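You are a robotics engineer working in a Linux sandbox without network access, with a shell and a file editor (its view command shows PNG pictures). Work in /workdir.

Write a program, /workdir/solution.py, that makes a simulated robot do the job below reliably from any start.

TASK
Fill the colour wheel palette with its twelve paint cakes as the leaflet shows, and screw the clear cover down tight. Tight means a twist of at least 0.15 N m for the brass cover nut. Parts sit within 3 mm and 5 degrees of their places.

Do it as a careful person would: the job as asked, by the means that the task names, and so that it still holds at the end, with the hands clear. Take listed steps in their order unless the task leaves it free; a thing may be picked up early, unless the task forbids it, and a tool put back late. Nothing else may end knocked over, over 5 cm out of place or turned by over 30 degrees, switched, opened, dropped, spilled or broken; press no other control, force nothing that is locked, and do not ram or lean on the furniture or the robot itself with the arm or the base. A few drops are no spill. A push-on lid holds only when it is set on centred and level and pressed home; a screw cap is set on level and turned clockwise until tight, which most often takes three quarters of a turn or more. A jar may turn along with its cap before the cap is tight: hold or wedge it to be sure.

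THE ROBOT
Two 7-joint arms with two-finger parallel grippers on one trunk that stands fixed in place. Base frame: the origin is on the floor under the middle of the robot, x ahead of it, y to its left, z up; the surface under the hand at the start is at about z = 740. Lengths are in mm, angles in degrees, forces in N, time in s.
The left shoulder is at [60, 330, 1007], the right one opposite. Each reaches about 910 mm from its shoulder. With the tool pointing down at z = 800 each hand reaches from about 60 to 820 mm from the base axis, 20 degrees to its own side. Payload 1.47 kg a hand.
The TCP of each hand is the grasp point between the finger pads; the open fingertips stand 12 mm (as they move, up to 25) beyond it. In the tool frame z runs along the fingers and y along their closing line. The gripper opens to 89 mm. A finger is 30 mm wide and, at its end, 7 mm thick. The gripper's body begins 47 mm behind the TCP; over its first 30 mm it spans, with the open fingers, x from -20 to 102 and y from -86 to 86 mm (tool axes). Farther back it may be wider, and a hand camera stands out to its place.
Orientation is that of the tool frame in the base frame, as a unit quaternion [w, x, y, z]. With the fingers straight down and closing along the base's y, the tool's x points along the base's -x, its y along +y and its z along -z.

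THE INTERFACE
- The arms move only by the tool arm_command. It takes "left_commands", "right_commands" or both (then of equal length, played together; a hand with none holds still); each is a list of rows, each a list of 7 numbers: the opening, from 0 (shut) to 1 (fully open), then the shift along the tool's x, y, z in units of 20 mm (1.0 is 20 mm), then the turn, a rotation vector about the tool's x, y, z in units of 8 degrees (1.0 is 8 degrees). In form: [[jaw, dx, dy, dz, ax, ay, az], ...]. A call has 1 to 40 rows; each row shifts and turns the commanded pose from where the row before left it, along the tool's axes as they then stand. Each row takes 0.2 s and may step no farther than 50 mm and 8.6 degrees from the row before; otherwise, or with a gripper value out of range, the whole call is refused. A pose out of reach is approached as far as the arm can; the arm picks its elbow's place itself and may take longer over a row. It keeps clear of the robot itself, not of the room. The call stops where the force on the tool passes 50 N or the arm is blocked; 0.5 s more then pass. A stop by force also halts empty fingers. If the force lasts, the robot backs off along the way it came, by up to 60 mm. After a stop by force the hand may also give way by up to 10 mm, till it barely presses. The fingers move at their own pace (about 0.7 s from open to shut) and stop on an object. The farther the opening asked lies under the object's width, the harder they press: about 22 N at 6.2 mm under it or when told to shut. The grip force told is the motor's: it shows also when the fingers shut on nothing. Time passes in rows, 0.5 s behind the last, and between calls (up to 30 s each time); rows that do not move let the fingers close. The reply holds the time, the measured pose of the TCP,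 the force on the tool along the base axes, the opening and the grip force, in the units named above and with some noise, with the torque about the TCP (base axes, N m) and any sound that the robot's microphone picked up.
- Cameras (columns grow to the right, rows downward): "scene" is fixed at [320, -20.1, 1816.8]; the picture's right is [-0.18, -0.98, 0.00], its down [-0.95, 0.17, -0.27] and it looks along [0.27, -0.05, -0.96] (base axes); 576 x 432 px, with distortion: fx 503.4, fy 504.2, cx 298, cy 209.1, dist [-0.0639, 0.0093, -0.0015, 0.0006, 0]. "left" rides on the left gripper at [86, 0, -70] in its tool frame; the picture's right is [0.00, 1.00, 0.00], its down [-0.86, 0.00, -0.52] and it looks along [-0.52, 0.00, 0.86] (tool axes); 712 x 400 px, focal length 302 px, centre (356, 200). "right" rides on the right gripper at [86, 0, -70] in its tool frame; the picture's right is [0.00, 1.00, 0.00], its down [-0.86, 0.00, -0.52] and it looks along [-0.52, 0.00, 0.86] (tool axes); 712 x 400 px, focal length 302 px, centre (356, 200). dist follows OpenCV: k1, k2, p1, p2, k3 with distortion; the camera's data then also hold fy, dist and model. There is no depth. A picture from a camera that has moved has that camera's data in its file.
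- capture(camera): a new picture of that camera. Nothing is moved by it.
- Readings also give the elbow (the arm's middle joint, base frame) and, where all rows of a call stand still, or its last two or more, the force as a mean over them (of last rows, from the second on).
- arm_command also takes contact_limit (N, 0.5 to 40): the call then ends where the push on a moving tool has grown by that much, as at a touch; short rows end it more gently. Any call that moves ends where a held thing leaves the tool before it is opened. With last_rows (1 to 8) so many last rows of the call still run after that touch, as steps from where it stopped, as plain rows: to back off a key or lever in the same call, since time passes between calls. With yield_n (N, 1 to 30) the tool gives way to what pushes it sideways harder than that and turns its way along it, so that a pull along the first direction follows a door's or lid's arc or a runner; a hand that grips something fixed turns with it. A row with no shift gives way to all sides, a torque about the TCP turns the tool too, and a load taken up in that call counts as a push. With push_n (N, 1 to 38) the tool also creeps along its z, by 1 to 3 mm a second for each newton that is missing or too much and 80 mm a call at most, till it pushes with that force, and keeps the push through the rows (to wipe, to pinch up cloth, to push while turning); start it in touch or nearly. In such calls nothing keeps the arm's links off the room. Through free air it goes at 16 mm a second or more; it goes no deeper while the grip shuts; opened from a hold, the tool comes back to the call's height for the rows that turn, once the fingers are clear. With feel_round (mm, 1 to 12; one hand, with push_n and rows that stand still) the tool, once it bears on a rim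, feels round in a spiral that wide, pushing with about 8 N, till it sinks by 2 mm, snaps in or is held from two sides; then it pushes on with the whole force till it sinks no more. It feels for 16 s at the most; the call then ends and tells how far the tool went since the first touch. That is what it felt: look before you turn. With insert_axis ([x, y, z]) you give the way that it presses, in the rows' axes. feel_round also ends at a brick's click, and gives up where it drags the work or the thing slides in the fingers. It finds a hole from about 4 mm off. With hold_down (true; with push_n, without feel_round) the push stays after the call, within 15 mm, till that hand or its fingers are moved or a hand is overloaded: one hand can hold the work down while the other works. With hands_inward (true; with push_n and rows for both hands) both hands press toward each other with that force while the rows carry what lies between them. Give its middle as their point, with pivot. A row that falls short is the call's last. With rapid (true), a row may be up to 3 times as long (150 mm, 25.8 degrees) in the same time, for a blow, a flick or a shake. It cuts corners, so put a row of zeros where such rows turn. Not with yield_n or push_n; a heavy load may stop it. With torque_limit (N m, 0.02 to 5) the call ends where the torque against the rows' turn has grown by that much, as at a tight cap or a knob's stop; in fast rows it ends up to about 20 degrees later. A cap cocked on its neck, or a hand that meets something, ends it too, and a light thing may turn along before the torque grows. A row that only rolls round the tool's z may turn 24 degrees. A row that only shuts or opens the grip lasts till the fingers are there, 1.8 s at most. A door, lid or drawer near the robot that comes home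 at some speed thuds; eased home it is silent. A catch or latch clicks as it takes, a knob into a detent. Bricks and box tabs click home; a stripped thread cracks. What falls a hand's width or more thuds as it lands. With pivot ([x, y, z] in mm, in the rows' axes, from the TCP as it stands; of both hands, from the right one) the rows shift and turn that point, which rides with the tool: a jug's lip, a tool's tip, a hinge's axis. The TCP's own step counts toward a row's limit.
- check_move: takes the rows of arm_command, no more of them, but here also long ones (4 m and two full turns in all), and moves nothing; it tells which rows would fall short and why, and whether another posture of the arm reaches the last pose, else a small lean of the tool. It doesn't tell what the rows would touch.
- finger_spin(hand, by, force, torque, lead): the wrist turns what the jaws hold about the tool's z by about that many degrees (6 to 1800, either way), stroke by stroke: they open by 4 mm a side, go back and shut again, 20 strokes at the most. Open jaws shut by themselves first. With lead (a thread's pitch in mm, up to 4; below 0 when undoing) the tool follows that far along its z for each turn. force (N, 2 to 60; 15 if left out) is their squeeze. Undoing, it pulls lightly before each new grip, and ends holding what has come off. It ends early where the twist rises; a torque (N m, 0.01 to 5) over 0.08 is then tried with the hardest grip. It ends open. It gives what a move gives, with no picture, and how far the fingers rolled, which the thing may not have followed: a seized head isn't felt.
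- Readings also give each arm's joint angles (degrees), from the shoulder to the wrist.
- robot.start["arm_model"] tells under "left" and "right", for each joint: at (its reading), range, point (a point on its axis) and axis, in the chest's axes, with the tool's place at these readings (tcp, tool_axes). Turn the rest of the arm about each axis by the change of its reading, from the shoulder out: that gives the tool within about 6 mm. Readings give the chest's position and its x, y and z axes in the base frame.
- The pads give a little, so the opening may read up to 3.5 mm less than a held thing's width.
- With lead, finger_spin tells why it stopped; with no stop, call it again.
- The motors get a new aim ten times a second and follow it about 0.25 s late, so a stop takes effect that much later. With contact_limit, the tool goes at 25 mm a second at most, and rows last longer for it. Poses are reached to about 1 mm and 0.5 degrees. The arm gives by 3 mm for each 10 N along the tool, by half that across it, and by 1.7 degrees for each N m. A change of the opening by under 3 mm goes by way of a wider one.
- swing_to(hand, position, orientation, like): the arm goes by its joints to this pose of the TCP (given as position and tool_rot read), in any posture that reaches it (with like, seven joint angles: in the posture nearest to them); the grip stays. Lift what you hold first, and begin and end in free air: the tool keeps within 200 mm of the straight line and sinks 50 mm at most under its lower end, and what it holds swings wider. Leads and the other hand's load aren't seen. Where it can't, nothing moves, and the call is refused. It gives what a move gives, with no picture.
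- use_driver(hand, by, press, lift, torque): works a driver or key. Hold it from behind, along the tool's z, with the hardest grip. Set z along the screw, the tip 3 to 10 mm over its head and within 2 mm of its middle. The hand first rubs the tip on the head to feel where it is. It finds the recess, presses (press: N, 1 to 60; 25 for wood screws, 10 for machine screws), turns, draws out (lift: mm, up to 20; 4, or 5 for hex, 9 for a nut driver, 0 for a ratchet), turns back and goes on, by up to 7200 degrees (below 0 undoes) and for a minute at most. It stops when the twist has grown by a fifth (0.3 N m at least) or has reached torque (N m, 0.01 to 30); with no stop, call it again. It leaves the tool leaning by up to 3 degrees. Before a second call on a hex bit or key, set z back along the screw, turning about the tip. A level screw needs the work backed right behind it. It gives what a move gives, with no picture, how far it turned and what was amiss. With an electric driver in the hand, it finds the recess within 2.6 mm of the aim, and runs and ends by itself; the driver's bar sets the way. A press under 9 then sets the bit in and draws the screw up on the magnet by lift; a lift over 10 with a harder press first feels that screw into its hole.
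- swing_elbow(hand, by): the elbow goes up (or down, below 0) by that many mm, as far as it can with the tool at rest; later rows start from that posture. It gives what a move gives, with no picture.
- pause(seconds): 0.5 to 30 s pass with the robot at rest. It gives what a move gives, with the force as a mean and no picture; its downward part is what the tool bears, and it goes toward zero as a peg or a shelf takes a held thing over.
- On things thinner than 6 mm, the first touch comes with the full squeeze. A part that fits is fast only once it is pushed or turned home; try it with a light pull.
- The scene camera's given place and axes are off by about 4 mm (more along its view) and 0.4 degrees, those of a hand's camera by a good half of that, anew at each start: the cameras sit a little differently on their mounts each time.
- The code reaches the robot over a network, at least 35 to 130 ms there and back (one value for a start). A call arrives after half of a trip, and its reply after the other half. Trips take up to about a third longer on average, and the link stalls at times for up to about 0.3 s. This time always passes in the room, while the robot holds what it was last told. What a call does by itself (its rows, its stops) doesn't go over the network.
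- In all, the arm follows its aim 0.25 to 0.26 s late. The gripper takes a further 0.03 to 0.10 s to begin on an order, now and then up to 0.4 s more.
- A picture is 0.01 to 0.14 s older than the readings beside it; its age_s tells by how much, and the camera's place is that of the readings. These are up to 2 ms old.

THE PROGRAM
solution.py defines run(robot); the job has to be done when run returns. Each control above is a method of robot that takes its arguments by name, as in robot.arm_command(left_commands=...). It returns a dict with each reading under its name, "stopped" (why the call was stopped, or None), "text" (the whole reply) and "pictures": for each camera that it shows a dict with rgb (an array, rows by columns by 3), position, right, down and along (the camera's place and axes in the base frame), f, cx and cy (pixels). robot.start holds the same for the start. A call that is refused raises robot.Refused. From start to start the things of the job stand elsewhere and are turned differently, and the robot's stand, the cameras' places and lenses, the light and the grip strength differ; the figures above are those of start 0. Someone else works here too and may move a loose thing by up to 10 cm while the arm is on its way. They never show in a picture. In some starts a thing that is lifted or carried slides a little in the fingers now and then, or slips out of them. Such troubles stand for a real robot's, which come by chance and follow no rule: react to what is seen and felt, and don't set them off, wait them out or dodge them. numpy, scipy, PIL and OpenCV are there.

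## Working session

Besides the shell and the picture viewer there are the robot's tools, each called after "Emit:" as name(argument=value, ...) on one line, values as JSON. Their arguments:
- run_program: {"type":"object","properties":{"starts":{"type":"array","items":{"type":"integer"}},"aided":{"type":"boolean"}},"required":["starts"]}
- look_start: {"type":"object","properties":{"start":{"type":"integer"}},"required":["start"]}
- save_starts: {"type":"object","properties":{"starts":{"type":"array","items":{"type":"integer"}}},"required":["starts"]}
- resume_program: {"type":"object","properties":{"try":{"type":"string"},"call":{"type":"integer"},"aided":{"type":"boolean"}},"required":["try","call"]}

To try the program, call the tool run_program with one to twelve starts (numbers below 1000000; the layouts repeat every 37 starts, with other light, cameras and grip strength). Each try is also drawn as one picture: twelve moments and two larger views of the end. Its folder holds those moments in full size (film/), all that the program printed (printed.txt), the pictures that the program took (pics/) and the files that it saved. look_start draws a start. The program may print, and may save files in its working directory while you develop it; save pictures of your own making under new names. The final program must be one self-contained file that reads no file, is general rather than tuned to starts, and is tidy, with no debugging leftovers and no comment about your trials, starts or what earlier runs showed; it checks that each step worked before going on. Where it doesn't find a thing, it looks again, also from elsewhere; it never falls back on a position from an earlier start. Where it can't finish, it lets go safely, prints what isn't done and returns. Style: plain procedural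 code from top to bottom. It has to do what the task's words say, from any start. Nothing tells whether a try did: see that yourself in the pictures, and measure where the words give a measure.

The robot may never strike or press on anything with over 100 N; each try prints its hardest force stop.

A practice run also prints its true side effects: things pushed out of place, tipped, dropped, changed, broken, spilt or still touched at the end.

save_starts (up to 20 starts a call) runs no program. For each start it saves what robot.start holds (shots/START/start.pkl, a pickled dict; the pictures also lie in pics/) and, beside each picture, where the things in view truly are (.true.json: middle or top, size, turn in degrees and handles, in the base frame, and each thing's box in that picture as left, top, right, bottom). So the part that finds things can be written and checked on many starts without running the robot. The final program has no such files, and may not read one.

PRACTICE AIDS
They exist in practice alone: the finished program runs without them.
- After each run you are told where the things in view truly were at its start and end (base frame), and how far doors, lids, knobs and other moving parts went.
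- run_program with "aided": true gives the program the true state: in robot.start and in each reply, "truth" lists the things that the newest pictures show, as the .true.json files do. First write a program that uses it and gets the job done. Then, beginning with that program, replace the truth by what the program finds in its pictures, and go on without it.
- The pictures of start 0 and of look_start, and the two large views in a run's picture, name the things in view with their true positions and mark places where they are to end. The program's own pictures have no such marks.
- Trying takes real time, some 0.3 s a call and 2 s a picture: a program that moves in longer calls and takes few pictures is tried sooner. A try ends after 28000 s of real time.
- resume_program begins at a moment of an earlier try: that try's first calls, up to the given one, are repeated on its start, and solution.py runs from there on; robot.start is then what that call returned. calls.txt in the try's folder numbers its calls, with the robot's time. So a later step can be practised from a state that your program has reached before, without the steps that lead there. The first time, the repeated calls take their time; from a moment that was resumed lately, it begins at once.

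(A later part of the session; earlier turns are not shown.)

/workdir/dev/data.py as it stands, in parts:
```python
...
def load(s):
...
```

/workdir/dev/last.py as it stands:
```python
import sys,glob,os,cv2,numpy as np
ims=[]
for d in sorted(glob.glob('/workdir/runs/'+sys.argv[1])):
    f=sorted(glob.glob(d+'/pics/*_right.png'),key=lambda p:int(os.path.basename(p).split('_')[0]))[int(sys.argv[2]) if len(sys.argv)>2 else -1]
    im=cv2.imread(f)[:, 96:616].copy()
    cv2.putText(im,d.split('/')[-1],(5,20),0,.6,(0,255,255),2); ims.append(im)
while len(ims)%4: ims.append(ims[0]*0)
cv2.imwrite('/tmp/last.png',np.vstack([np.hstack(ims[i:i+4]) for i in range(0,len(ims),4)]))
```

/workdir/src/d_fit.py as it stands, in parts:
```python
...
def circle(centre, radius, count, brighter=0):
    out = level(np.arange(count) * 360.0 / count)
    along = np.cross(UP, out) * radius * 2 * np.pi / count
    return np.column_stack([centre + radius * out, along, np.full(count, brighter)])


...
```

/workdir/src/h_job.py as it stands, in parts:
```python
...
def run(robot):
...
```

Emit:
run_program(starts=[1010,1011,1012,1013,1014,1015,1016,1017,1018,1019,1020,1021], aided=false)

```text
start 1010: the program ran to its end; ended at 1013 s after 580 calls; force stops 0; side effects: none; picture: runs/039_start1010/film.png
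truly, at the start (base frame, mm): colour wheel palette middle [570.0, -115.0, 780.0], turned -90.0 degrees; yellow paint cake middle [318.0, 198.0, 750.0], turned 109.0 degrees; orange paint cake middle [605.0, 78.0, 759.0], turned 2.0 degrees; red paint cake middle [593.0, 235.0, 755.0], turned 160.0 degrees; pink paint cake middle [440.0, 72.0, 755.0], turned -116.0 degrees; purple paint cake middle [656.0, 20.0, 759.0], turned -92.0 degrees; blue paint cake middle [692.0, 209.0, 759.0], turned -104.0 degrees; teal paint cake middle [439.0, -101.0, 754.0], turned -169.0 degrees; green paint cake middle [736.0, -179.0, 759.0], turned -65.0 degrees; brown paint cake middle [531.0, 236.0, 754.0], turned -85.0 degrees; black paint cake middle [739.0, 215.0, 759.0], turned -98.0 degrees; grey paint cake middle [383.0, -97.0, 750.0], turned 164.0 degrees; white paint cake middle [701.0, -68.0, 759.0], turned 100.0 degrees; clear palette cover middle [648.0, -418.0, 758.0], turned 105.0 degrees; brass cover nut middle [498.0, -289.0, 756.0], turned 90.0 degrees; paint project board middle [610.0, -115.0, 744.0], turned -90.0 degrees
truly, at the end (base frame, mm): colour wheel palette middle [570.0, -116.0, 780.0], turned -90.0 degrees; yellow paint cake middle [645.0, -116.0, 768.0], turned 79.0 degrees; orange paint cake middle [634.0, -153.0, 768.0], turned 32.0 degrees; red paint cake middle [608.0, -181.0, 768.0], turned 107.0 degrees; pink paint cake middle [570.0, -191.0, 768.0], turned -147.0 degrees; purple paint cake middle [533.0, -181.0, 768.0], turned -129.0 degrees; blue paint cake middle [505.0, -154.0, 768.0], turned 170.0 degrees; teal paint cake middle [495.0, -116.0, 768.0], turned 99.0 degrees; green paint cake middle [505.0, -78.0, 768.0], turned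 -46.0 degrees; brown paint cake middle [532.0, -51.0, 768.0], turned -131.0 degrees; black paint cake middle [570.0, -41.0, 768.0], turned -123.0 degrees; grey paint cake middle [607.0, -51.0, 768.0], turned 114.0 degrees; white paint cake middle [635.0, -79.0, 768.0], turned 20.0 degrees; clear palette cover middle [570.0, -115.0, 789.0], turned 135.0 degrees; brass cover nut middle [570.0, -116.0, 806.0], turned 80.0 degrees
Done.

start 1011: the program ran to its end; ended at 999 s after 580 calls; force stops 0; side effects: none; picture: runs/039_start1011/film.png
truly, at the start (base frame, mm): colour wheel palette middle [671.0, -138.0, 780.0], turned -94.0 degrees; yellow paint cake middle [796.0, 239.0, 754.0], turned 5.0 degrees; orange paint cake middle [806.0, 143.0, 759.0], turned -105.0 degrees; red paint cake middle [416.0, 112.0, 750.0], turned 97.0 degrees; pink paint cake middle [527.0, -33.0, 759.0], turned 132.0 degrees; purple paint cake middle [719.0, 160.0, 759.0], turned 152.0 degrees; blue paint cake middle [592.0, 239.0, 754.0], turned 147.0 degrees; teal paint cake middle [443.0, -139.0, 750.0], turned 9.0 degrees; green paint cake middle [446.0, -72.0, 750.0], turned -93.0 degrees; brown paint cake middle [723.0, 111.0, 759.0], turned -16.0 degrees; black paint cake middle [539.0, -109.0, 759.0], turned -88.0 degrees; grey paint cake middle [645.0, 57.0, 759.0], turned -18.0 degrees; white paint cake middle [392.0, -6.0, 750.0], turned 177.0 degrees; clear palette cover middle [665.0, -404.0, 758.0], turned 171.0 degrees; brass cover nut middle [504.0, 55.0, 756.0], turned 151.0 degrees; paint project board middle [660.0, -115.0, 744.0], turned -90.0 degrees
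truly, at the end (base frame, mm): colour wheel palette middle [658.0, -146.0, 780.0], turned -93.0 degrees; yellow paint cake middle [733.0, -149.0, 768.0], turned 159.0 degrees; orange paint cake middle [721.0, -187.0, 768.0], turned -38.0 degrees; red paint cake middle [692.0, -213.0, 768.0], turned 98.0 degrees; pink paint cake middle [654.0, -221.0, 768.0], turned 112.0 degrees; purple paint cake middle [617.0, -209.0, 768.0], turned 118.0 degrees; blue paint cake middle [591.0, -181.0, 768.0], turned 26.0 degrees; teal paint cake middle [583.0, -143.0, 768.0], turned 70.0 degrees; green paint cake middle [594.0, -106.0, 768.0], turned -53.0 degrees; brown paint cake middle [624.0, -80.0, 768.0], turned -1.0 degrees; black paint cake middle [661.0, -72.0, 768.0], turned -78.0 degrees; grey paint cake middle [698.0, -83.0, 768.0], turned -58.0 degrees; white paint cake middle [724.0, -112.0, 768.0], turned -104.0 degrees; clear palette cover middle [657.0, -147.0, 789.0], turned -169.0 degrees; brass cover nut middle [658.0, -146.0, 806.0], turned 92.0 degrees
Looking for the yellow cake.
Done.

start 1012: the program ran to its end; ended at 898 s after 487 calls; force stops 0; side effects: none; picture: runs/039_start1012/film.png
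truly, at the start (base frame, mm): colour wheel palette middle [639.0, -160.0, 780.0], turned -16.0 degrees; yellow paint cake middle [641.0, 223.0, 750.0], turned 57.0 degrees; orange paint cake middle [510.0, 135.0, 759.0], turned -76.0 degrees; red paint cake middle [410.0, -198.0, 750.0], turned -26.0 degrees; pink paint cake middle [631.0, 13.0, 759.0], turned 114.0 degrees; purple paint cake middle [612.0, 172.0, 759.0], turned 174.0 degrees; blue paint cake middle [342.0, -81.0, 750.0], turned 82.0 degrees; teal paint cake middle [534.0, 72.0, 759.0], turned 127.0 degrees; green paint cake middle [729.0, 65.0, 759.0], turned 130.0 degrees; brown paint cake middle [759.0, 160.0, 759.0], turned -120.0 degrees; black paint cake middle [582.0, 111.0, 759.0], turned 44.0 degrees; grey paint cake middle [412.0, -23.0, 750.0], turned 76.0 degrees; white paint cake middle [644.0, 67.0, 759.0], turned 75.0 degrees; clear palette cover middle [541.0, -433.0, 758.0], turned 41.0 degrees; brass cover nut middle [470.0, -254.0, 756.0], turned -147.0 degrees; paint project board middle [610.0, -165.0, 744.0], turned -90.0 degrees
truly, at the end (base frame, mm): colour wheel palette middle [638.0, -160.0, 780.0], turned -16.0 degrees; yellow paint cake middle [659.0, -88.0, 768.0], turned 31.0 degrees; orange paint cake middle [692.0, -108.0, 768.0], turned -132.0 degrees; red paint cake middle [711.0, -142.0, 768.0], turned -107.0 degrees; pink paint cake middle [711.0, -181.0, 768.0], turned 163.0 degrees; purple paint cake middle [691.0, -214.0, 768.0], turned 176.0 degrees; blue paint cake middle [657.0, -233.0, 768.0], turned 63.0 degrees; teal paint cake middle [617.0, -232.0, 768.0], turned 87.0 degrees; green paint cake middle [584.0, -212.0, 768.0], turned 53.0 degrees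; brown paint cake middle [565.0, -178.0, 768.0], turned 157.0 degrees; black paint cake middle [566.0, -140.0, 768.0], turned 84.0 degrees; grey paint cake middle [586.0, -106.0, 768.0], turned 86.0 degrees; white paint cake middle [620.0, -87.0, 768.0], turned 49.0 degrees; clear palette cover middle [639.0, -160.0, 789.0], turned 71.0 degrees; brass cover nut middle [638.0, -160.0, 806.0], turned -161.0 degrees; paint project board middle [610.0, -165.0, 744.0], turned -90.0 degrees
Done.

start 1013: the program ran to its end; ended at 950 s after 543 calls; force stops 0; side effects: none; picture: runs/039_start1013/film.png
truly, at the start (base frame, mm): colour wheel palette middle [569.0, -155.0, 780.0], turned -90.0 degrees; yellow paint cake middle [623.0, 204.0, 753.0], turned 1.0 degrees; orange paint cake middle [522.0, 255.0, 750.0], turned 10.0 degrees; red paint cake middle [739.0, 162.0, 759.0], turned -178.0 degrees; pink paint cake middle [409.0, 29.0, 750.0], turned 169.0 degrees; purple paint cake middle [743.0, 84.0, 759.0], turned -18.0 degrees; blue paint cake middle [609.0, 11.0, 759.0], turned 74.0 degrees; teal paint cake middle [407.0, -184.0, 750.0], turned 88.0 degrees; green paint cake middle [514.0, 145.0, 759.0], turned -178.0 degrees; brown paint cake middle [365.0, -22.0, 750.0], turned -33.0 degrees; black paint cake middle [363.0, -105.0, 750.0], turned 60.0 degrees; grey paint cake middle [468.0, 36.0, 759.0], turned 35.0 degrees; white paint cake middle [441.0, 140.0, 754.0], turned 9.0 degrees; clear palette cover middle [662.0, -441.0, 758.0], turned 178.0 degrees; brass cover nut middle [440.0, -321.0, 751.0], turned -134.0 degrees; paint project board middle [609.0, -155.0, 744.0], turned -90.0 degrees
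truly, at the end (base frame, mm): colour wheel palette middle [567.0, -159.0, 780.0], turned -90.0 degrees; yellow paint cake middle [642.0, -159.0, 768.0], turned -31.0 degrees; orange paint cake middle [632.0, -196.0, 768.0], turned 46.0 degrees; red paint cake middle [604.0, -223.0, 768.0], turned -173.0 degrees; pink paint cake middle [566.0, -233.0, 768.0], turned 130.0 degrees; purple paint cake middle [529.0, -223.0, 768.0], turned -107.0 degrees; blue paint cake middle [501.0, -196.0, 768.0], turned 5.0 degrees; teal paint cake middle [491.0, -158.0, 768.0], turned 169.0 degrees; green paint cake middle [502.0, -121.0, 768.0], turned -131.0 degrees; brown paint cake middle [529.0, -94.0, 768.0], turned -43.0 degrees; black paint cake middle [567.0, -84.0, 768.0], turned 40.0 degrees; grey paint cake middle [604.0, -94.0, 768.0], turned -16.0 degrees; white paint cake middle [632.0, -122.0, 768.0], turned -93.0 degrees; clear palette cover middle [567.0, -158.0, 789.0], turned -152.0 degrees; brass cover nut middle [567.0, -159.0, 806.0], turned -148.0 degrees
Done.

start 1014: the program ran to its end; ended at 907 s after 499 calls; force stops 0; side effects: none; picture: runs/039_start1014/film.png
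truly, at the start (base frame, mm): colour wheel palette middle [541.0, -141.0, 780.0], turned 2.0 degrees; yellow paint cake middle [533.0, 99.0, 759.0], turned 162.0 degrees; orange paint cake middle [669.0, 118.0, 759.0], turned 171.0 degrees; red paint cake middle [304.0, -97.0, 750.0], turned -135.0 degrees; pink paint cake middle [685.0, 226.0, 750.0], turned 175.0 degrees; purple paint cake middle [406.0, 28.0, 750.0], turned -73.0 degrees; blue paint cake middle [488.0, 187.0, 754.0], turned 141.0 degrees; teal paint cake middle [476.0, -297.0, 759.0], turned -82.0 degrees; green paint cake middle [565.0, 229.0, 750.0], turned 96.0 degrees; brown paint cake middle [755.0, -26.0, 759.0], turned 125.0 degrees; black paint cake middle [399.0, -38.0, 750.0], turned 178.0 degrees; grey paint cake middle [689.0, -144.0, 759.0], turned 9.0 degrees; white paint cake middle [645.0, 39.0, 759.0], turned -84.0 degrees; clear palette cover middle [600.0, -470.0, 758.0], turned -31.0 degrees; brass cover nut middle [391.0, -84.0, 747.0], turned 93.0 degrees; paint project board middle [610.0, -165.0, 744.0], turned -90.0 degrees
truly, at the end (base frame, mm): colour wheel palette middle [541.0, -142.0, 780.0], turned 3.0 degrees; yellow paint cake middle [537.0, -67.0, 768.0], turned 152.0 degrees; orange paint cake middle [575.0, -75.0, 768.0], turned 116.0 degrees; red paint cake middle [604.0, -102.0, 768.0], turned 155.0 degrees; pink paint cake middle [616.0, -138.0, 768.0], turned 70.0 degrees; purple paint cake middle [607.0, -177.0, 768.0], turned -53.0 degrees; blue paint cake middle [581.0, -205.0, 768.0], turned 86.0 degrees; teal paint cake middle [544.0, -217.0, 768.0], turned -72.0 degrees; green paint cake middle [507.0, -209.0, 768.0], turned 51.0 degrees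; brown paint cake middle [478.0, -182.0, 768.0], turned 40.0 degrees; black paint cake middle [466.0, -145.0, 768.0], turned -130.0 degrees; grey paint cake middle [474.0, -107.0, 768.0], turned 59.0 degrees; white paint cake middle [501.0, -79.0, 768.0], turned -83.0 degrees; clear palette cover middle [542.0, -142.0, 789.0], turned 9.0 degrees; brass cover nut middle [541.0, -142.0, 806.0], turned 43.0 degrees; paint project board middle [610.0, -165.0, 744.0], turned -90.0 degrees
Looking for the yellow cake.
Done.

start 1015: the program ran to its end; ended at 988 s after 543 calls; force stops 0; side effects: none; picture: runs/039_start1015/film.png
truly, at the start (base frame, mm): colour wheel palette middle [570.0, -165.0, 780.0], turned -90.0 degrees; yellow paint cake middle [568.0, 167.0, 759.0], turned -12.0 degrees; orange paint cake middle [617.0, -4.0, 759.0], turned -149.0 degrees; red paint cake middle [471.0, 211.0, 750.0], turned -151.0 degrees; pink paint cake middle [676.0, 15.0, 759.0], turned -175.0 degrees; purple paint cake middle [614.0, 121.0, 759.0], turned 146.0 degrees; blue paint cake middle [516.0, 66.0, 759.0], turned -147.0 degrees; teal paint cake middle [816.0, 91.0, 750.0], turned 145.0 degrees; green paint cake middle [715.0, 160.0, 759.0], turned 93.0 degrees; brown paint cake middle [299.0, 8.0, 750.0], turned -27.0 degrees; black paint cake middle [386.0, -25.0, 750.0], turned -64.0 degrees; grey paint cake middle [370.0, 52.0, 750.0], turned 99.0 degrees; white paint cake middle [758.0, 91.0, 759.0], turned -90.0 degrees; clear palette cover middle [582.0, -467.0, 758.0], turned -12.0 degrees; brass cover nut middle [409.0, -273.0, 747.0], turned -74.0 degrees; paint project board middle [610.0, -165.0, 744.0], turned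 -90.0 degrees
truly, at the end (base frame, mm): colour wheel palette middle [567.0, -167.0, 780.0], turned -92.0 degrees; yellow paint cake middle [641.0, -169.0, 768.0], turned -38.0 degrees; orange paint cake middle [630.0, -206.0, 768.0], turned -111.0 degrees; red paint cake middle [602.0, -232.0, 768.0], turned -137.0 degrees; pink paint cake middle [564.0, -242.0, 768.0], turned 169.0 degrees; purple paint cake middle [527.0, -230.0, 768.0], turned 89.0 degrees; blue paint cake middle [501.0, -202.0, 768.0], turned 133.0 degrees; teal paint cake middle [492.0, -164.0, 768.0], turned 73.0 degrees; green paint cake middle [502.0, -128.0, 768.0], turned 127.0 degrees; brown paint cake middle [531.0, -101.0, 768.0], turned -37.0 degrees; black paint cake middle [569.0, -92.0, 768.0], turned -83.0 degrees; grey paint cake middle [606.0, -103.0, 768.0], turned 39.0 degrees; white paint cake middle [632.0, -131.0, 768.0], turned 1.0 degrees; clear palette cover middle [567.0, -166.0, 789.0], turned 18.0 degrees; brass cover nut middle [567.0, -167.0, 806.0], turned -92.0 degrees; paint project board middle [610.0, -165.0, 744.0], turned -90.0 degrees
Done.

start 1016: the program ran to its end; ended at 918 s after 523 calls; force stops 0; side effects: none; picture: runs/039_start1016/film.png
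truly, at the start (base frame, mm): colour wheel palette middle [570.0, -165.0, 780.0], turned -90.0 degrees; yellow paint cake middle [475.0, -5.0, 759.0], turned -75.0 degrees; orange paint cake middle [548.0, 223.0, 750.0], turned -92.0 degrees; red paint cake middle [674.0, 167.0, 759.0], turned 52.0 degrees; pink paint cake middle [362.0, -30.0, 750.0], turned 113.0 degrees; purple paint cake middle [598.0, -3.0, 759.0], turned 140.0 degrees; blue paint cake middle [698.0, -14.0, 759.0], turned -118.0 degrees; teal paint cake middle [700.0, -122.0, 759.0], turned -23.0 degrees; green paint cake middle [597.0, 149.0, 759.0], turned -8.0 degrees; brown paint cake middle [359.0, -145.0, 750.0], turned -9.0 degrees; black paint cake middle [507.0, 148.0, 759.0], turned 109.0 degrees; grey paint cake middle [399.0, 48.0, 750.0], turned -12.0 degrees; white paint cake middle [747.0, 106.0, 759.0], turned -122.0 degrees; clear palette cover middle [517.0, -443.0, 758.0], turned -130.0 degrees; brass cover nut middle [394.0, -239.0, 747.0], turned -59.0 degrees; paint project board middle [610.0, -165.0, 744.0], turned -90.0 degrees
truly, at the end (base frame, mm): colour wheel palette middle [569.0, -167.0, 780.0], turned -90.0 degrees; yellow paint cake middle [644.0, -167.0, 768.0], turned -105.0 degrees; orange paint cake middle [634.0, -205.0, 768.0], turned -67.0 degrees; red paint cake middle [606.0, -232.0, 768.0], turned 47.0 degrees; pink paint cake middle [568.0, -241.0, 768.0], turned 83.0 degrees; purple paint cake middle [531.0, -231.0, 768.0], turned 99.0 degrees; blue paint cake middle [504.0, -203.0, 768.0], turned 177.0 degrees; teal paint cake middle [495.0, -166.0, 768.0], turned 57.0 degrees; green paint cake middle [505.0, -129.0, 768.0], turned 25.0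 degrees; brown paint cake middle [532.0, -102.0, 768.0], turned 0.0 degrees; black paint cake middle [569.0, -92.0, 768.0], turned 103.0 degrees; grey paint cake middle [607.0, -102.0, 768.0], turned -72.0 degrees; white paint cake middle [635.0, -130.0, 768.0], turned 142.0 degrees; clear palette cover middle [570.0, -166.0, 789.0], turned -100.0 degrees; brass cover nut middle [569.0, -167.0, 806.0], turned -90.0 degrees; paint project board middle [610.0, -165.0, 744.0], turned -90.0 degrees
Done.

start 1017: the program ran to its end; ended at 918 s after 495 calls; force stops 0; side effects: none; picture: runs/039_start1017/film.png
truly, at the start (base frame, mm): colour wheel palette middle [619.0, -146.0, 780.0], turned -179.0 degrees; yellow paint cake middle [707.0, -8.0, 759.0], turned 91.0 degrees; orange paint cake middle [345.0, -6.0, 750.0], turned -68.0 degrees; red paint cake middle [397.0, -35.0, 750.0], turned 144.0 degrees; pink paint cake middle [498.0, 30.0, 759.0], turned -2.0 degrees; purple paint cake middle [433.0, -168.0, 753.0], turned 92.0 degrees; blue paint cake middle [441.0, 213.0, 750.0], turned 81.0 degrees; teal paint cake middle [481.0, -216.0, 759.0], turned -64.0 degrees; green paint cake middle [645.0, 89.0, 759.0], turned 77.0 degrees; brown paint cake middle [663.0, -13.0, 759.0], turned 38.0 degrees; black paint cake middle [331.0, 101.0, 750.0], turned 45.0 degrees; grey paint cake middle [753.0, 202.0, 753.0], turned 1.0 degrees; white paint cake middle [613.0, 14.0, 759.0], turned 24.0 degrees; clear palette cover middle [517.0, -400.0, 758.0], turned -108.0 degrees; brass cover nut middle [348.0, -194.0, 747.0], turned -163.0 degrees; paint project board middle [610.0, -165.0, 744.0], turned -90.0 degrees
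truly, at the end (base frame, mm): colour wheel palette middle [616.0, -150.0, 780.0], turned -179.0 degrees; yellow paint cake middle [618.0, -224.0, 768.0], turned 66.0 degrees; orange paint cake middle [580.0, -215.0, 768.0], turned -129.0 degrees; red paint cake middle [553.0, -188.0, 768.0], turned 63.0 degrees; pink paint cake middle [541.0, -151.0, 768.0], turned 59.0 degrees; purple paint cake middle [552.0, -113.0, 768.0], turned -8.0 degrees; blue paint cake middle [579.0, -85.0, 768.0], turned 97.0 degrees; teal paint cake middle [615.0, -75.0, 768.0], turned -65.0 degrees; green paint cake middle [653.0, -84.0, 768.0], turned 29.0 degrees; brown paint cake middle [681.0, -111.0, 768.0], turned -23.0 degrees; black paint cake middle [692.0, -149.0, 768.0], turned -61.0 degrees; grey paint cake middle [682.0, -186.0, 768.0], turned 7.0 degrees; white paint cake middle [655.0, -214.0, 768.0], turned 23.0 degrees; clear palette cover middle [616.0, -149.0, 789.0], turned -78.0 degrees; brass cover nut middle [616.0, -150.0, 806.0], turned 166.0 degrees; paint project board middle [610.0, -165.0, 744.0], turned -90.0 degrees
Done.

start 1018: the program ran to its end; ended at 938 s after 518 calls; force stops 0; side effects: none; picture: runs/039_start1018/film.png
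truly, at the start (base frame, mm): colour wheel palette middle [549.0, -161.0, 780.0], turned 92.0 degrees; yellow paint cake middle [618.0, 263.0, 750.0], turned -139.0 degrees; orange paint cake middle [704.0, -168.0, 759.0], turned -157.0 degrees; red paint cake middle [319.0, -30.0, 750.0], turned 120.0 degrees; pink paint cake middle [572.0, 65.0, 759.0], turned -17.0 degrees; purple paint cake middle [384.0, -87.0, 750.0], turned -3.0 degrees; blue paint cake middle [531.0, 108.0, 759.0], turned -92.0 degrees; teal paint cake middle [753.0, 208.0, 750.0], turned 45.0 degrees; green paint cake middle [546.0, 257.0, 750.0], turned 67.0 degrees; brown paint cake middle [557.0, 13.0, 759.0], turned 116.0 degrees; black paint cake middle [509.0, -13.0, 759.0], turned -62.0 degrees; grey paint cake middle [739.0, 59.0, 759.0], turned 133.0 degrees; white paint cake middle [476.0, 225.0, 750.0], turned -39.0 degrees; clear palette cover middle [596.0, -489.0, 758.0], turned 118.0 degrees; brass cover nut middle [387.0, -153.0, 747.0], turned -163.0 degrees; paint project board middle [610.0, -165.0, 744.0], turned -90.0 degrees
truly, at the end (base frame, mm): colour wheel palette middle [549.0, -163.0, 780.0], turned 93.0 degrees; yellow paint cake middle [474.0, -167.0, 768.0], turned -163.0 degrees; orange paint cake middle [482.0, -129.0, 768.0], turned -96.0 degrees; red paint cake middle [508.0, -101.0, 768.0], turned 110.0 degrees; pink paint cake middle [545.0, -89.0, 768.0], turned -27.0 degrees; purple paint cake middle [583.0, -97.0, 768.0], turned -53.0 degrees; blue paint cake middle [612.0, -123.0, 768.0], turned -173.0 degrees; teal paint cake middle [623.0, -160.0, 768.0], turned -24.0 degrees; green paint cake middle [615.0, -198.0, 768.0], turned 94.0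 degrees; brown paint cake middle [589.0, -226.0, 768.0], turned 126.0 degrees; black paint cake middle [552.0, -238.0, 768.0], turned -92.0 degrees; grey paint cake middle [514.0, -230.0, 768.0], turned 54.0 degrees; white paint cake middle [486.0, -204.0, 768.0], turned -133.0 degrees; clear palette cover middle [549.0, -163.0, 789.0], turned 158.0 degrees; brass cover nut middle [549.0, -163.0, 806.0], turned 157.0 degrees; paint project board middle [610.0, -165.0, 744.0], turned -90.0 degrees
Looking for the teal cake.
Done.

start 1019: the program ran to its end; ended at 906 s after 508 calls; force stops 0; side effects: none; picture: runs/039_start1019/film.png
truly, at the start (base frame, mm): colour wheel palette middle [686.0, -184.0, 780.0], turned 89.0 degrees; yellow paint cake middle [650.0, 0.0, 759.0], turned -73.0 degrees; orange paint cake middle [541.0, -239.0, 759.0], turned 38.0 degrees; red paint cake middle [511.0, -173.0, 759.0], turned 173.0 degrees; pink paint cake middle [418.0, 70.0, 750.0], turned 126.0 degrees; purple paint cake middle [418.0, -247.0, 750.0], turned 5.0 degrees; blue paint cake middle [432.0, 207.0, 750.0], turned -22.0 degrees; teal paint cake middle [466.0, -32.0, 750.0], turned 155.0 degrees; green paint cake middle [325.0, 22.0, 750.0], turned 19.0 degrees; brown paint cake middle [552.0, -107.0, 759.0], turned -39.0 degrees; black paint cake middle [711.0, -9.0, 759.0], turned 113.0 degrees; grey paint cake middle [783.0, -12.0, 759.0], turned 63.0 degrees; white paint cake middle [467.0, -93.0, 750.0], turned 163.0 degrees; clear palette cover middle [646.0, -456.0, 758.0], turned 59.0 degrees; brass cover nut middle [403.0, -97.0, 747.0], turned 10.0 degrees; paint project board middle [660.0, -165.0, 744.0],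 turned -90.0 degrees
truly, at the end (base frame, mm): colour wheel palette middle [671.0, -186.0, 780.0], turned 89.0 degrees; yellow paint cake middle [595.0, -185.0, 768.0], turned -101.0 degrees; orange paint cake middle [607.0, -148.0, 768.0], turned 98.0 degrees; red paint cake middle [634.0, -120.0, 768.0], turned -167.0 degrees; pink paint cake middle [672.0, -111.0, 768.0], turned 18.0 degrees; purple paint cake middle [709.0, -121.0, 768.0], turned -15.0 degrees; blue paint cake middle [736.0, -149.0, 768.0], turned -87.0 degrees; teal paint cake middle [746.0, -186.0, 768.0], turned 45.0 degrees; green paint cake middle [735.0, -223.0, 768.0], turned 40.0 degrees; brown paint cake middle [708.0, -251.0, 768.0], turned -20.0 degrees; black paint cake middle [670.0, -260.0, 768.0], turned 99.0 degrees; grey paint cake middle [632.0, -250.0, 768.0], turned -16.0 degrees; white paint cake middle [605.0, -223.0, 768.0], turned -107.0 degrees; clear palette cover middle [671.0, -186.0, 789.0], turned 89.0 degrees; brass cover nut middle [671.0, -186.0, 806.0], turned -40.0 degrees
Looking for the yellow cake.
Done.

start 1020: the program ran to its end; ended at 979 s after 565 calls; force stops 0; side effects: none; picture: runs/039_start1020/film.png
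truly, at the start (base frame, mm): colour wheel palette middle [570.0, -115.0, 780.0], turned -90.0 degrees; yellow paint cake middle [669.0, 170.0, 759.0], turned 51.0 degrees; orange paint cake middle [496.0, 311.0, 750.0], turned 27.0 degrees; red paint cake middle [747.0, 218.0, 759.0], turned -34.0 degrees; pink paint cake middle [283.0, 135.0, 750.0], turned 125.0 degrees; purple paint cake middle [740.0, -9.0, 759.0], turned -103.0 degrees; blue paint cake middle [482.0, 208.0, 759.0], turned -105.0 degrees; teal paint cake middle [711.0, -137.0, 759.0], turned -71.0 degrees; green paint cake middle [824.0, 195.0, 750.0], turned 134.0 degrees; brown paint cake middle [661.0, 284.0, 750.0], turned -145.0 degrees; black paint cake middle [745.0, -83.0, 759.0], turned 109.0 degrees; grey paint cake middle [564.0, 15.0, 759.0], turned 31.0 degrees; white paint cake middle [725.0, 54.0, 759.0], turned -7.0 degrees; clear palette cover middle [647.0, -371.0, 758.0], turned 103.0 degrees; brass cover nut middle [411.0, -185.0, 747.0], turned 9.0 degrees; paint project board middle [610.0, -115.0, 744.0], turned -90.0 degrees
truly, at the end (base frame, mm): colour wheel palette middle [567.0, -121.0, 780.0], turned -90.0 degrees; yellow paint cake middle [642.0, -120.0, 768.0], turned 16.0 degrees; orange paint cake middle [632.0, -158.0, 768.0], turned 57.0 degrees; red paint cake middle [605.0, -185.0, 768.0], turned -39.0 degrees; pink paint cake middle [567.0, -195.0, 768.0], turned 91.0 degrees; purple paint cake middle [530.0, -185.0, 768.0], turned -158.0 degrees; blue paint cake middle [503.0, -158.0, 768.0], turned 179.0 degrees; teal paint cake middle [492.0, -120.0, 768.0], turned 8.0 degrees; green paint cake middle [502.0, -83.0, 768.0], turned -154.0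 degrees; brown paint cake middle [530.0, -56.0, 768.0], turned -146.0 degrees; black paint cake middle [568.0, -46.0, 768.0], turned 80.0 degrees; grey paint cake middle [605.0, -56.0, 768.0], turned -27.0 degrees; white paint cake middle [632.0, -83.0, 768.0], turned -104.0 degrees; clear palette cover middle [567.0, -120.0, 789.0], turned 133.0 degrees; brass cover nut middle [567.0, -121.0, 806.0], turned -20.0 degrees
Done.

start 1021: the program ran to its end; ended at 996 s after 571 calls; force stops 0; side effects: none; picture: runs/039_start1021/film.png
truly, at the start (base frame, mm): colour wheel palette middle [570.0, -65.0, 780.0], turned -90.0 degrees; yellow paint cake middle [580.0, 90.0, 759.0], turned 126.0 degrees; orange paint cake middle [465.0, 274.0, 759.0], turned -33.0 degrees; red paint cake middle [717.0, 52.0, 759.0], turned -117.0 degrees; pink paint cake middle [597.0, 192.0, 759.0], turned -19.0 degrees; purple paint cake middle [740.0, 242.0, 759.0], turned 69.0 degrees; blue paint cake middle [312.0, 98.0, 750.0], turned -172.0 degrees; teal paint cake middle [605.0, 266.0, 759.0], turned 171.0 degrees; green paint cake middle [734.0, -90.0, 759.0], turned -21.0 degrees; brown paint cake middle [712.0, 0.0, 759.0], turned 104.0 degrees; black paint cake middle [751.0, 302.0, 750.0], turned 145.0 degrees; grey paint cake middle [404.0, -159.0, 750.0], turned 160.0 degrees; white paint cake middle [412.0, -95.0, 750.0], turned 36.0 degrees; clear palette cover middle [562.0, -365.0, 758.0], turned 119.0 degrees; brass cover nut middle [398.0, 23.0, 747.0], turned 66.0 degrees; paint project board middle [610.0, -65.0, 744.0], turned -90.0 degrees
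truly, at the end (base frame, mm): colour wheel palette middle [570.0, -66.0, 780.0], turned -90.0 degrees; yellow paint cake middle [645.0, -66.0, 768.0], turned 106.0 degrees; orange paint cake middle [635.0, -104.0, 768.0], turned -9.0 degrees; red paint cake middle [607.0, -131.0, 768.0], turned -117.0 degrees; pink paint cake middle [569.0, -141.0, 768.0], turned -70.0 degrees; purple paint cake middle [532.0, -131.0, 768.0], turned 10.0 degrees; blue paint cake middle [505.0, -103.0, 768.0], turned 102.0 degrees; teal paint cake middle [495.0, -66.0, 768.0], turned -134.0 degrees; green paint cake middle [505.0, -28.0, 768.0], turned 12.0 degrees; brown paint cake middle [533.0, -1.0, 768.0], turned 120.0 degrees; black paint cake middle [570.0, 9.0, 768.0], turned 131.0 degrees; grey paint cake middle [608.0, -2.0, 768.0], turned 120.0 degrees; white paint cake middle [635.0, -29.0, 768.0], turned -54.0 degrees; clear palette cover middle [570.0, -66.0, 789.0], turned 149.0 degrees; brass cover nut middle [570.0, -66.0, 806.0], turned 5.0 degrees
Looking for the purple cake.
Looking for the blue cake.
Done.
```

```bash
cd /workdir && python dev/last.py '039_*' && python - <<'E'
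import cv2
im=cv2.imread('/tmp/last.png'); cv2.imwrite('/tmp/last.png',cv2.resize(im,None,fx=.75,fy=.75,interpolation=cv2.INTER_AREA))
E
python dev/ups.py "[('039_start1013','yellow',(642,-159,768)),('039_start1017','purple',(552,-113,768)),('039_start1017','grey',(682,-186,768)),('039_start1011','yellow',(733,-149,768)),('039_start1014','yellow',(537,-67,768)),('039_start1018','teal',(623,-160,768)),('039_start1021','purple',(532,-131,768)),('039_start1021','blue',(505,-103,768))]"
cat > dev/was.py <<'E'
import sys,glob,os,json,cv2,numpy as np
# what the hand cameras showed at a part's start place: first view, and every close view with the hand open
def row(run,name,p,n=8):
    fs=sorted(glob.glob(f'/workdir/runs/{run}/pics/*t.json'),key=lambda p:int(os.path.basename(p).split('_')[0]))
    fs=[f for f in fs if not f.endswith('scene.json')]; out=[]; seen=set()
    for f in fs:
        j=json.load(open(f)); key=tuple(j['position'])
        q=(np.array(p)-j['position'])@np.array([j['right'],j['down'],j['along']]).T
        u,v=j['cx']+j['f']*q[0]/q[2],j['cy']+j['f']*q[1]/q[2]
        if key in seen or not(q[2]>0 and 120<u<590 and 40<v<270 and q[2]<(330 if not out else 215)): continue
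        seen.add(key); im=cv2.imread(f[:-4]+'png'); r=int(75*j['f']/q[2])
        im=cv2.resize(cv2.getRectSubPix(im,(2*r,2*r),(u,v)),(190,190),interpolation=cv2.INTER_AREA)
        cv2.circle(im,(95,95),22,(0,255,255),1); cv2.putText(im,os.path.basename(f)[:-5],(3,184),0,.45,(0,255,255),1); out.append(im)
    out=out[:n]+[np.zeros((190,190,3),np.uint8)]*(n-len(out))
    im=np.hstack(out); cv2.putText(im,run[-4:]+' '+name,(3,14),0,.5,(0,255,255),1); return im
cv2.imwrite('/tmp/was.png',np.vstack([row(*a) for a in eval(sys.argv[1])]))
E
python dev/was.py "[('039_start1011','yellow',(796,239,754)),('039_start1014','yellow',(533,99,759)),('039_start1018','teal',(753,208,750)),('039_start1019','yellow',(650,0,759)),('039_start1021','purple',(740,242,759)),('039_start1021','blue',(312,98,750))]"
```

```text
(no output)
```

View /tmp/last.png

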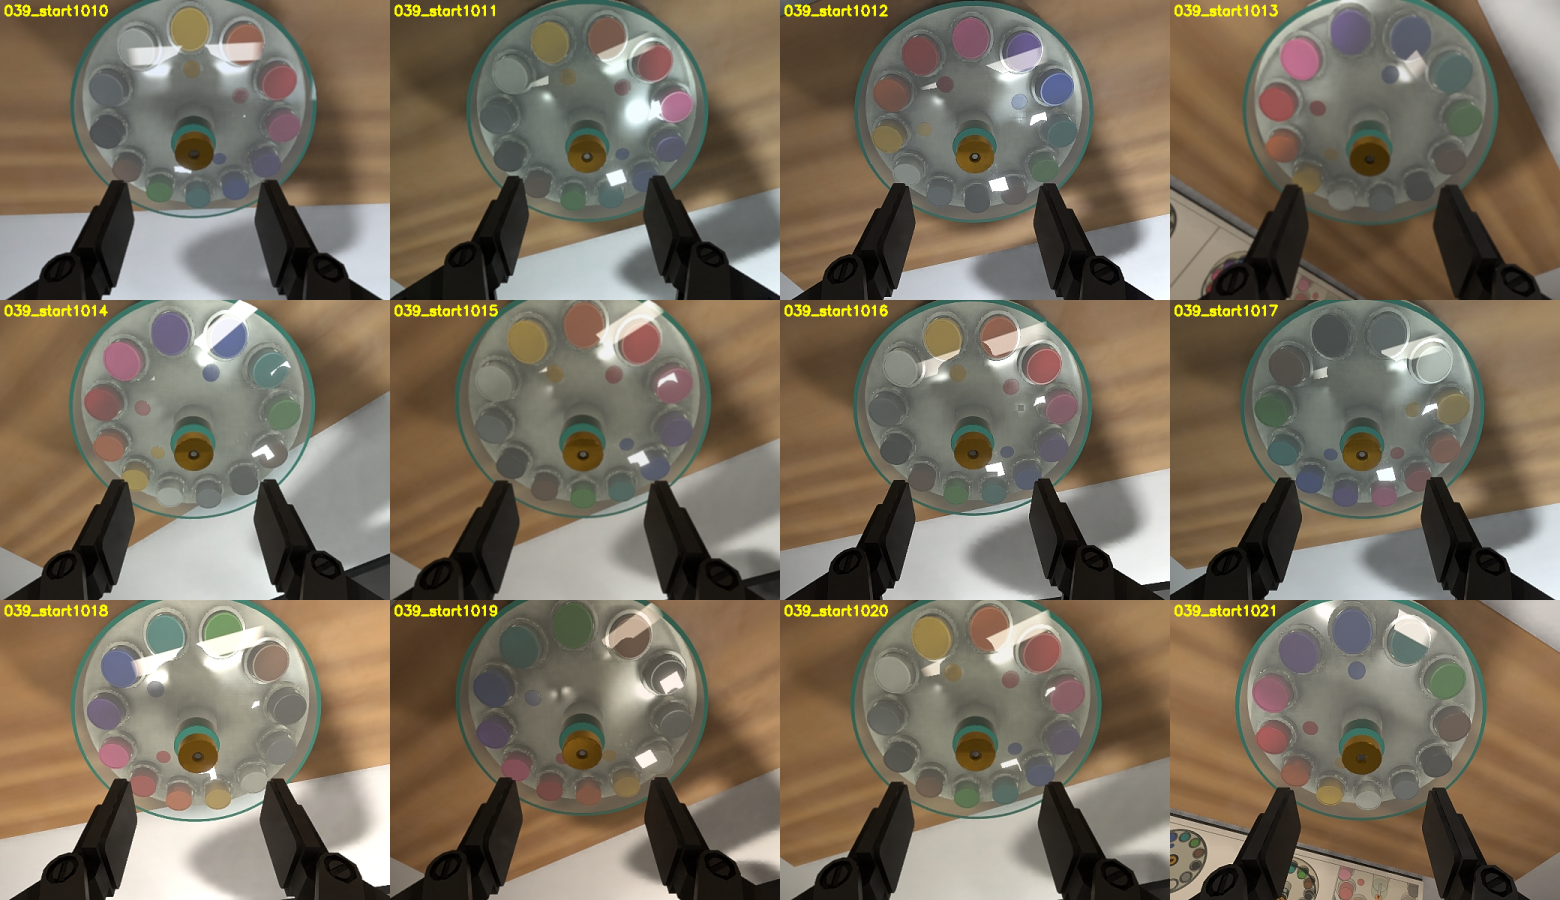

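View /tmp/ups.png

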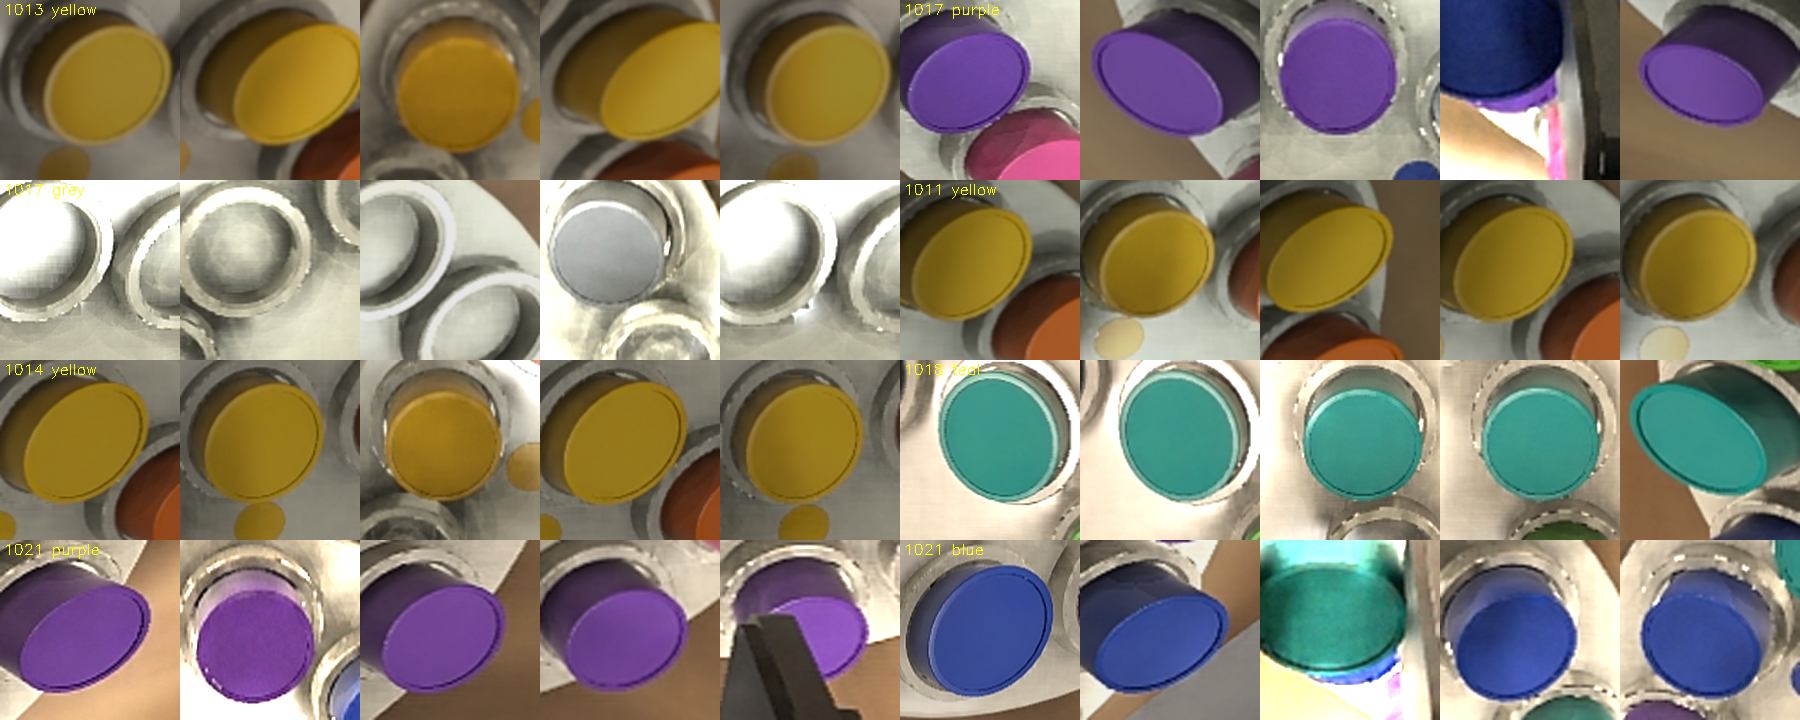

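View /tmp/was.png

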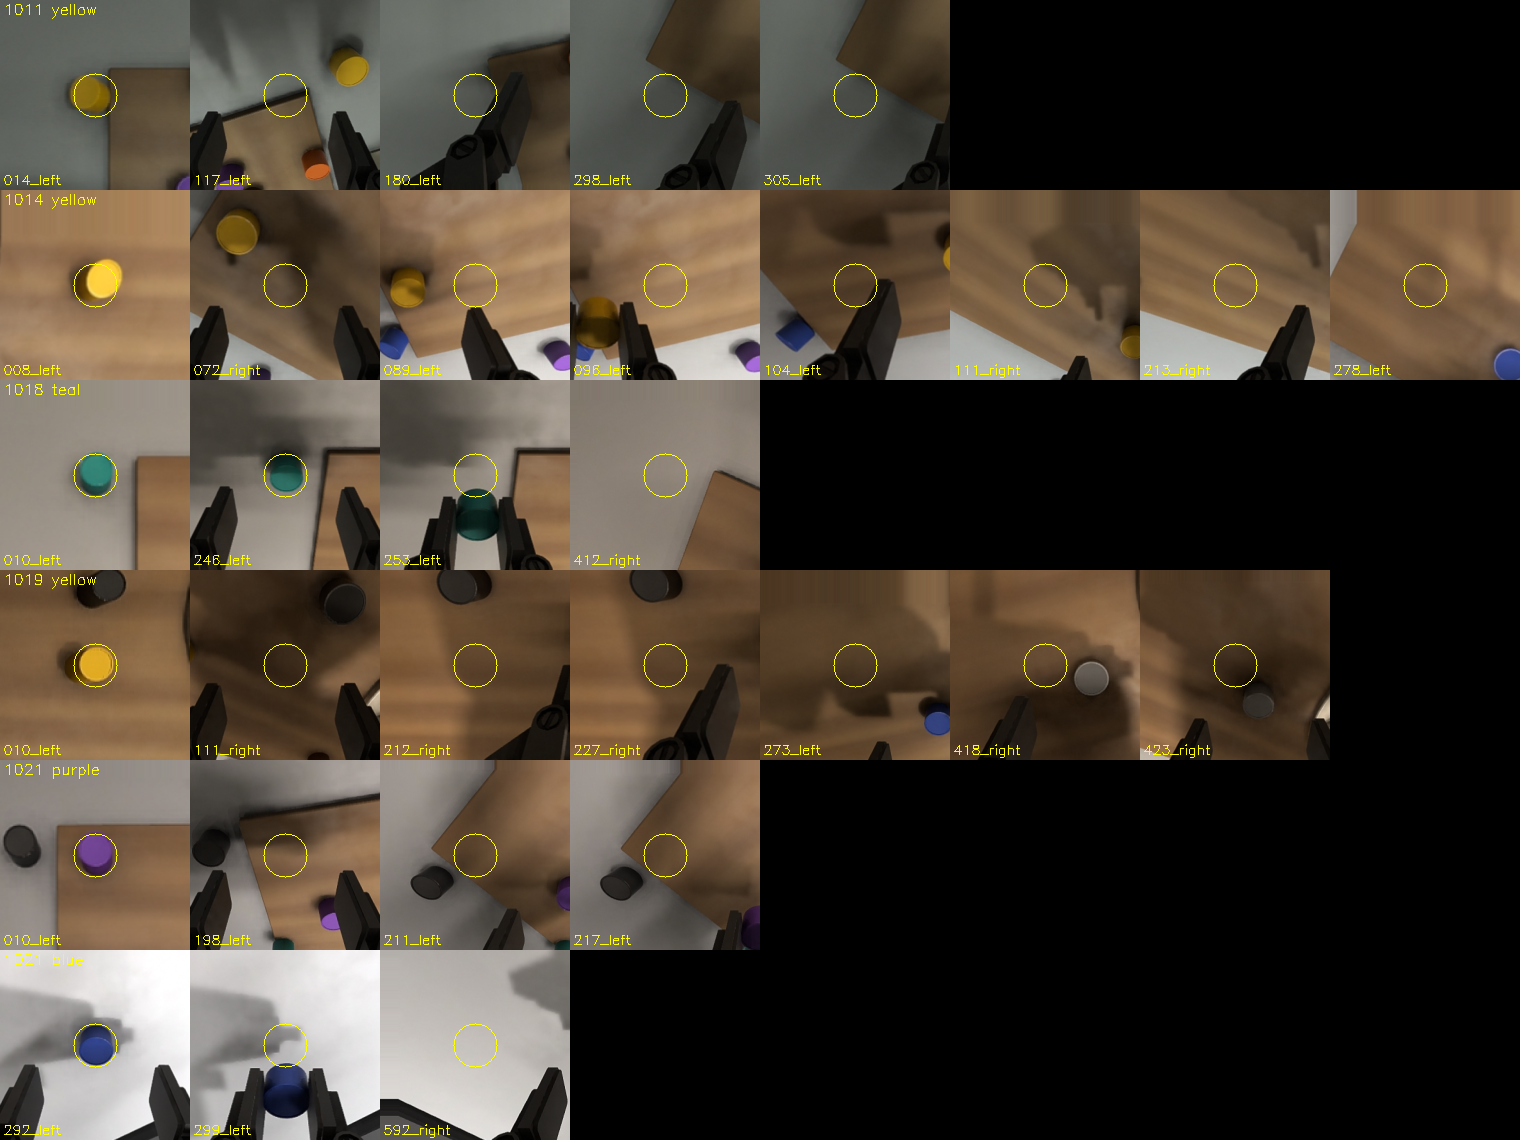

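```bash
cd /workdir && python - <<'E'
import glob,os,cv2,json,numpy as np
rows=[]
for run,a in (('039_start1018',253),('039_start1021',299)):
    fs=sorted(glob.glob(f'runs/{run}/pics/*t.png'),key=lambda p:int(os.path.basename(p).split('_')[0]))
    fs=[f for f in fs if int(os.path.basename(f).split('_')[0])>a]; out=[];seen=set()
    for f in fs:
        key=tuple(json.load(open(f[:-3]+'json'))['position'])
        if key in seen: continue
        seen.add(key); im=cv2.resize(cv2.imread(f)[:,106:606],None,fx=.6,fy=.6,interpolation=cv2.INTER_AREA)
        cv2.putText(im,run[-4:]+' '+os.path.basename(f)[:-4],(3,14),0,.5,(0,255,255),1); out.append(im)
        if len(out)==5: break
    rows.append(np.hstack(out))
cv2.imwrite('/tmp/x.png',np.vstack(rows))
E
```

```text
(no output)
```

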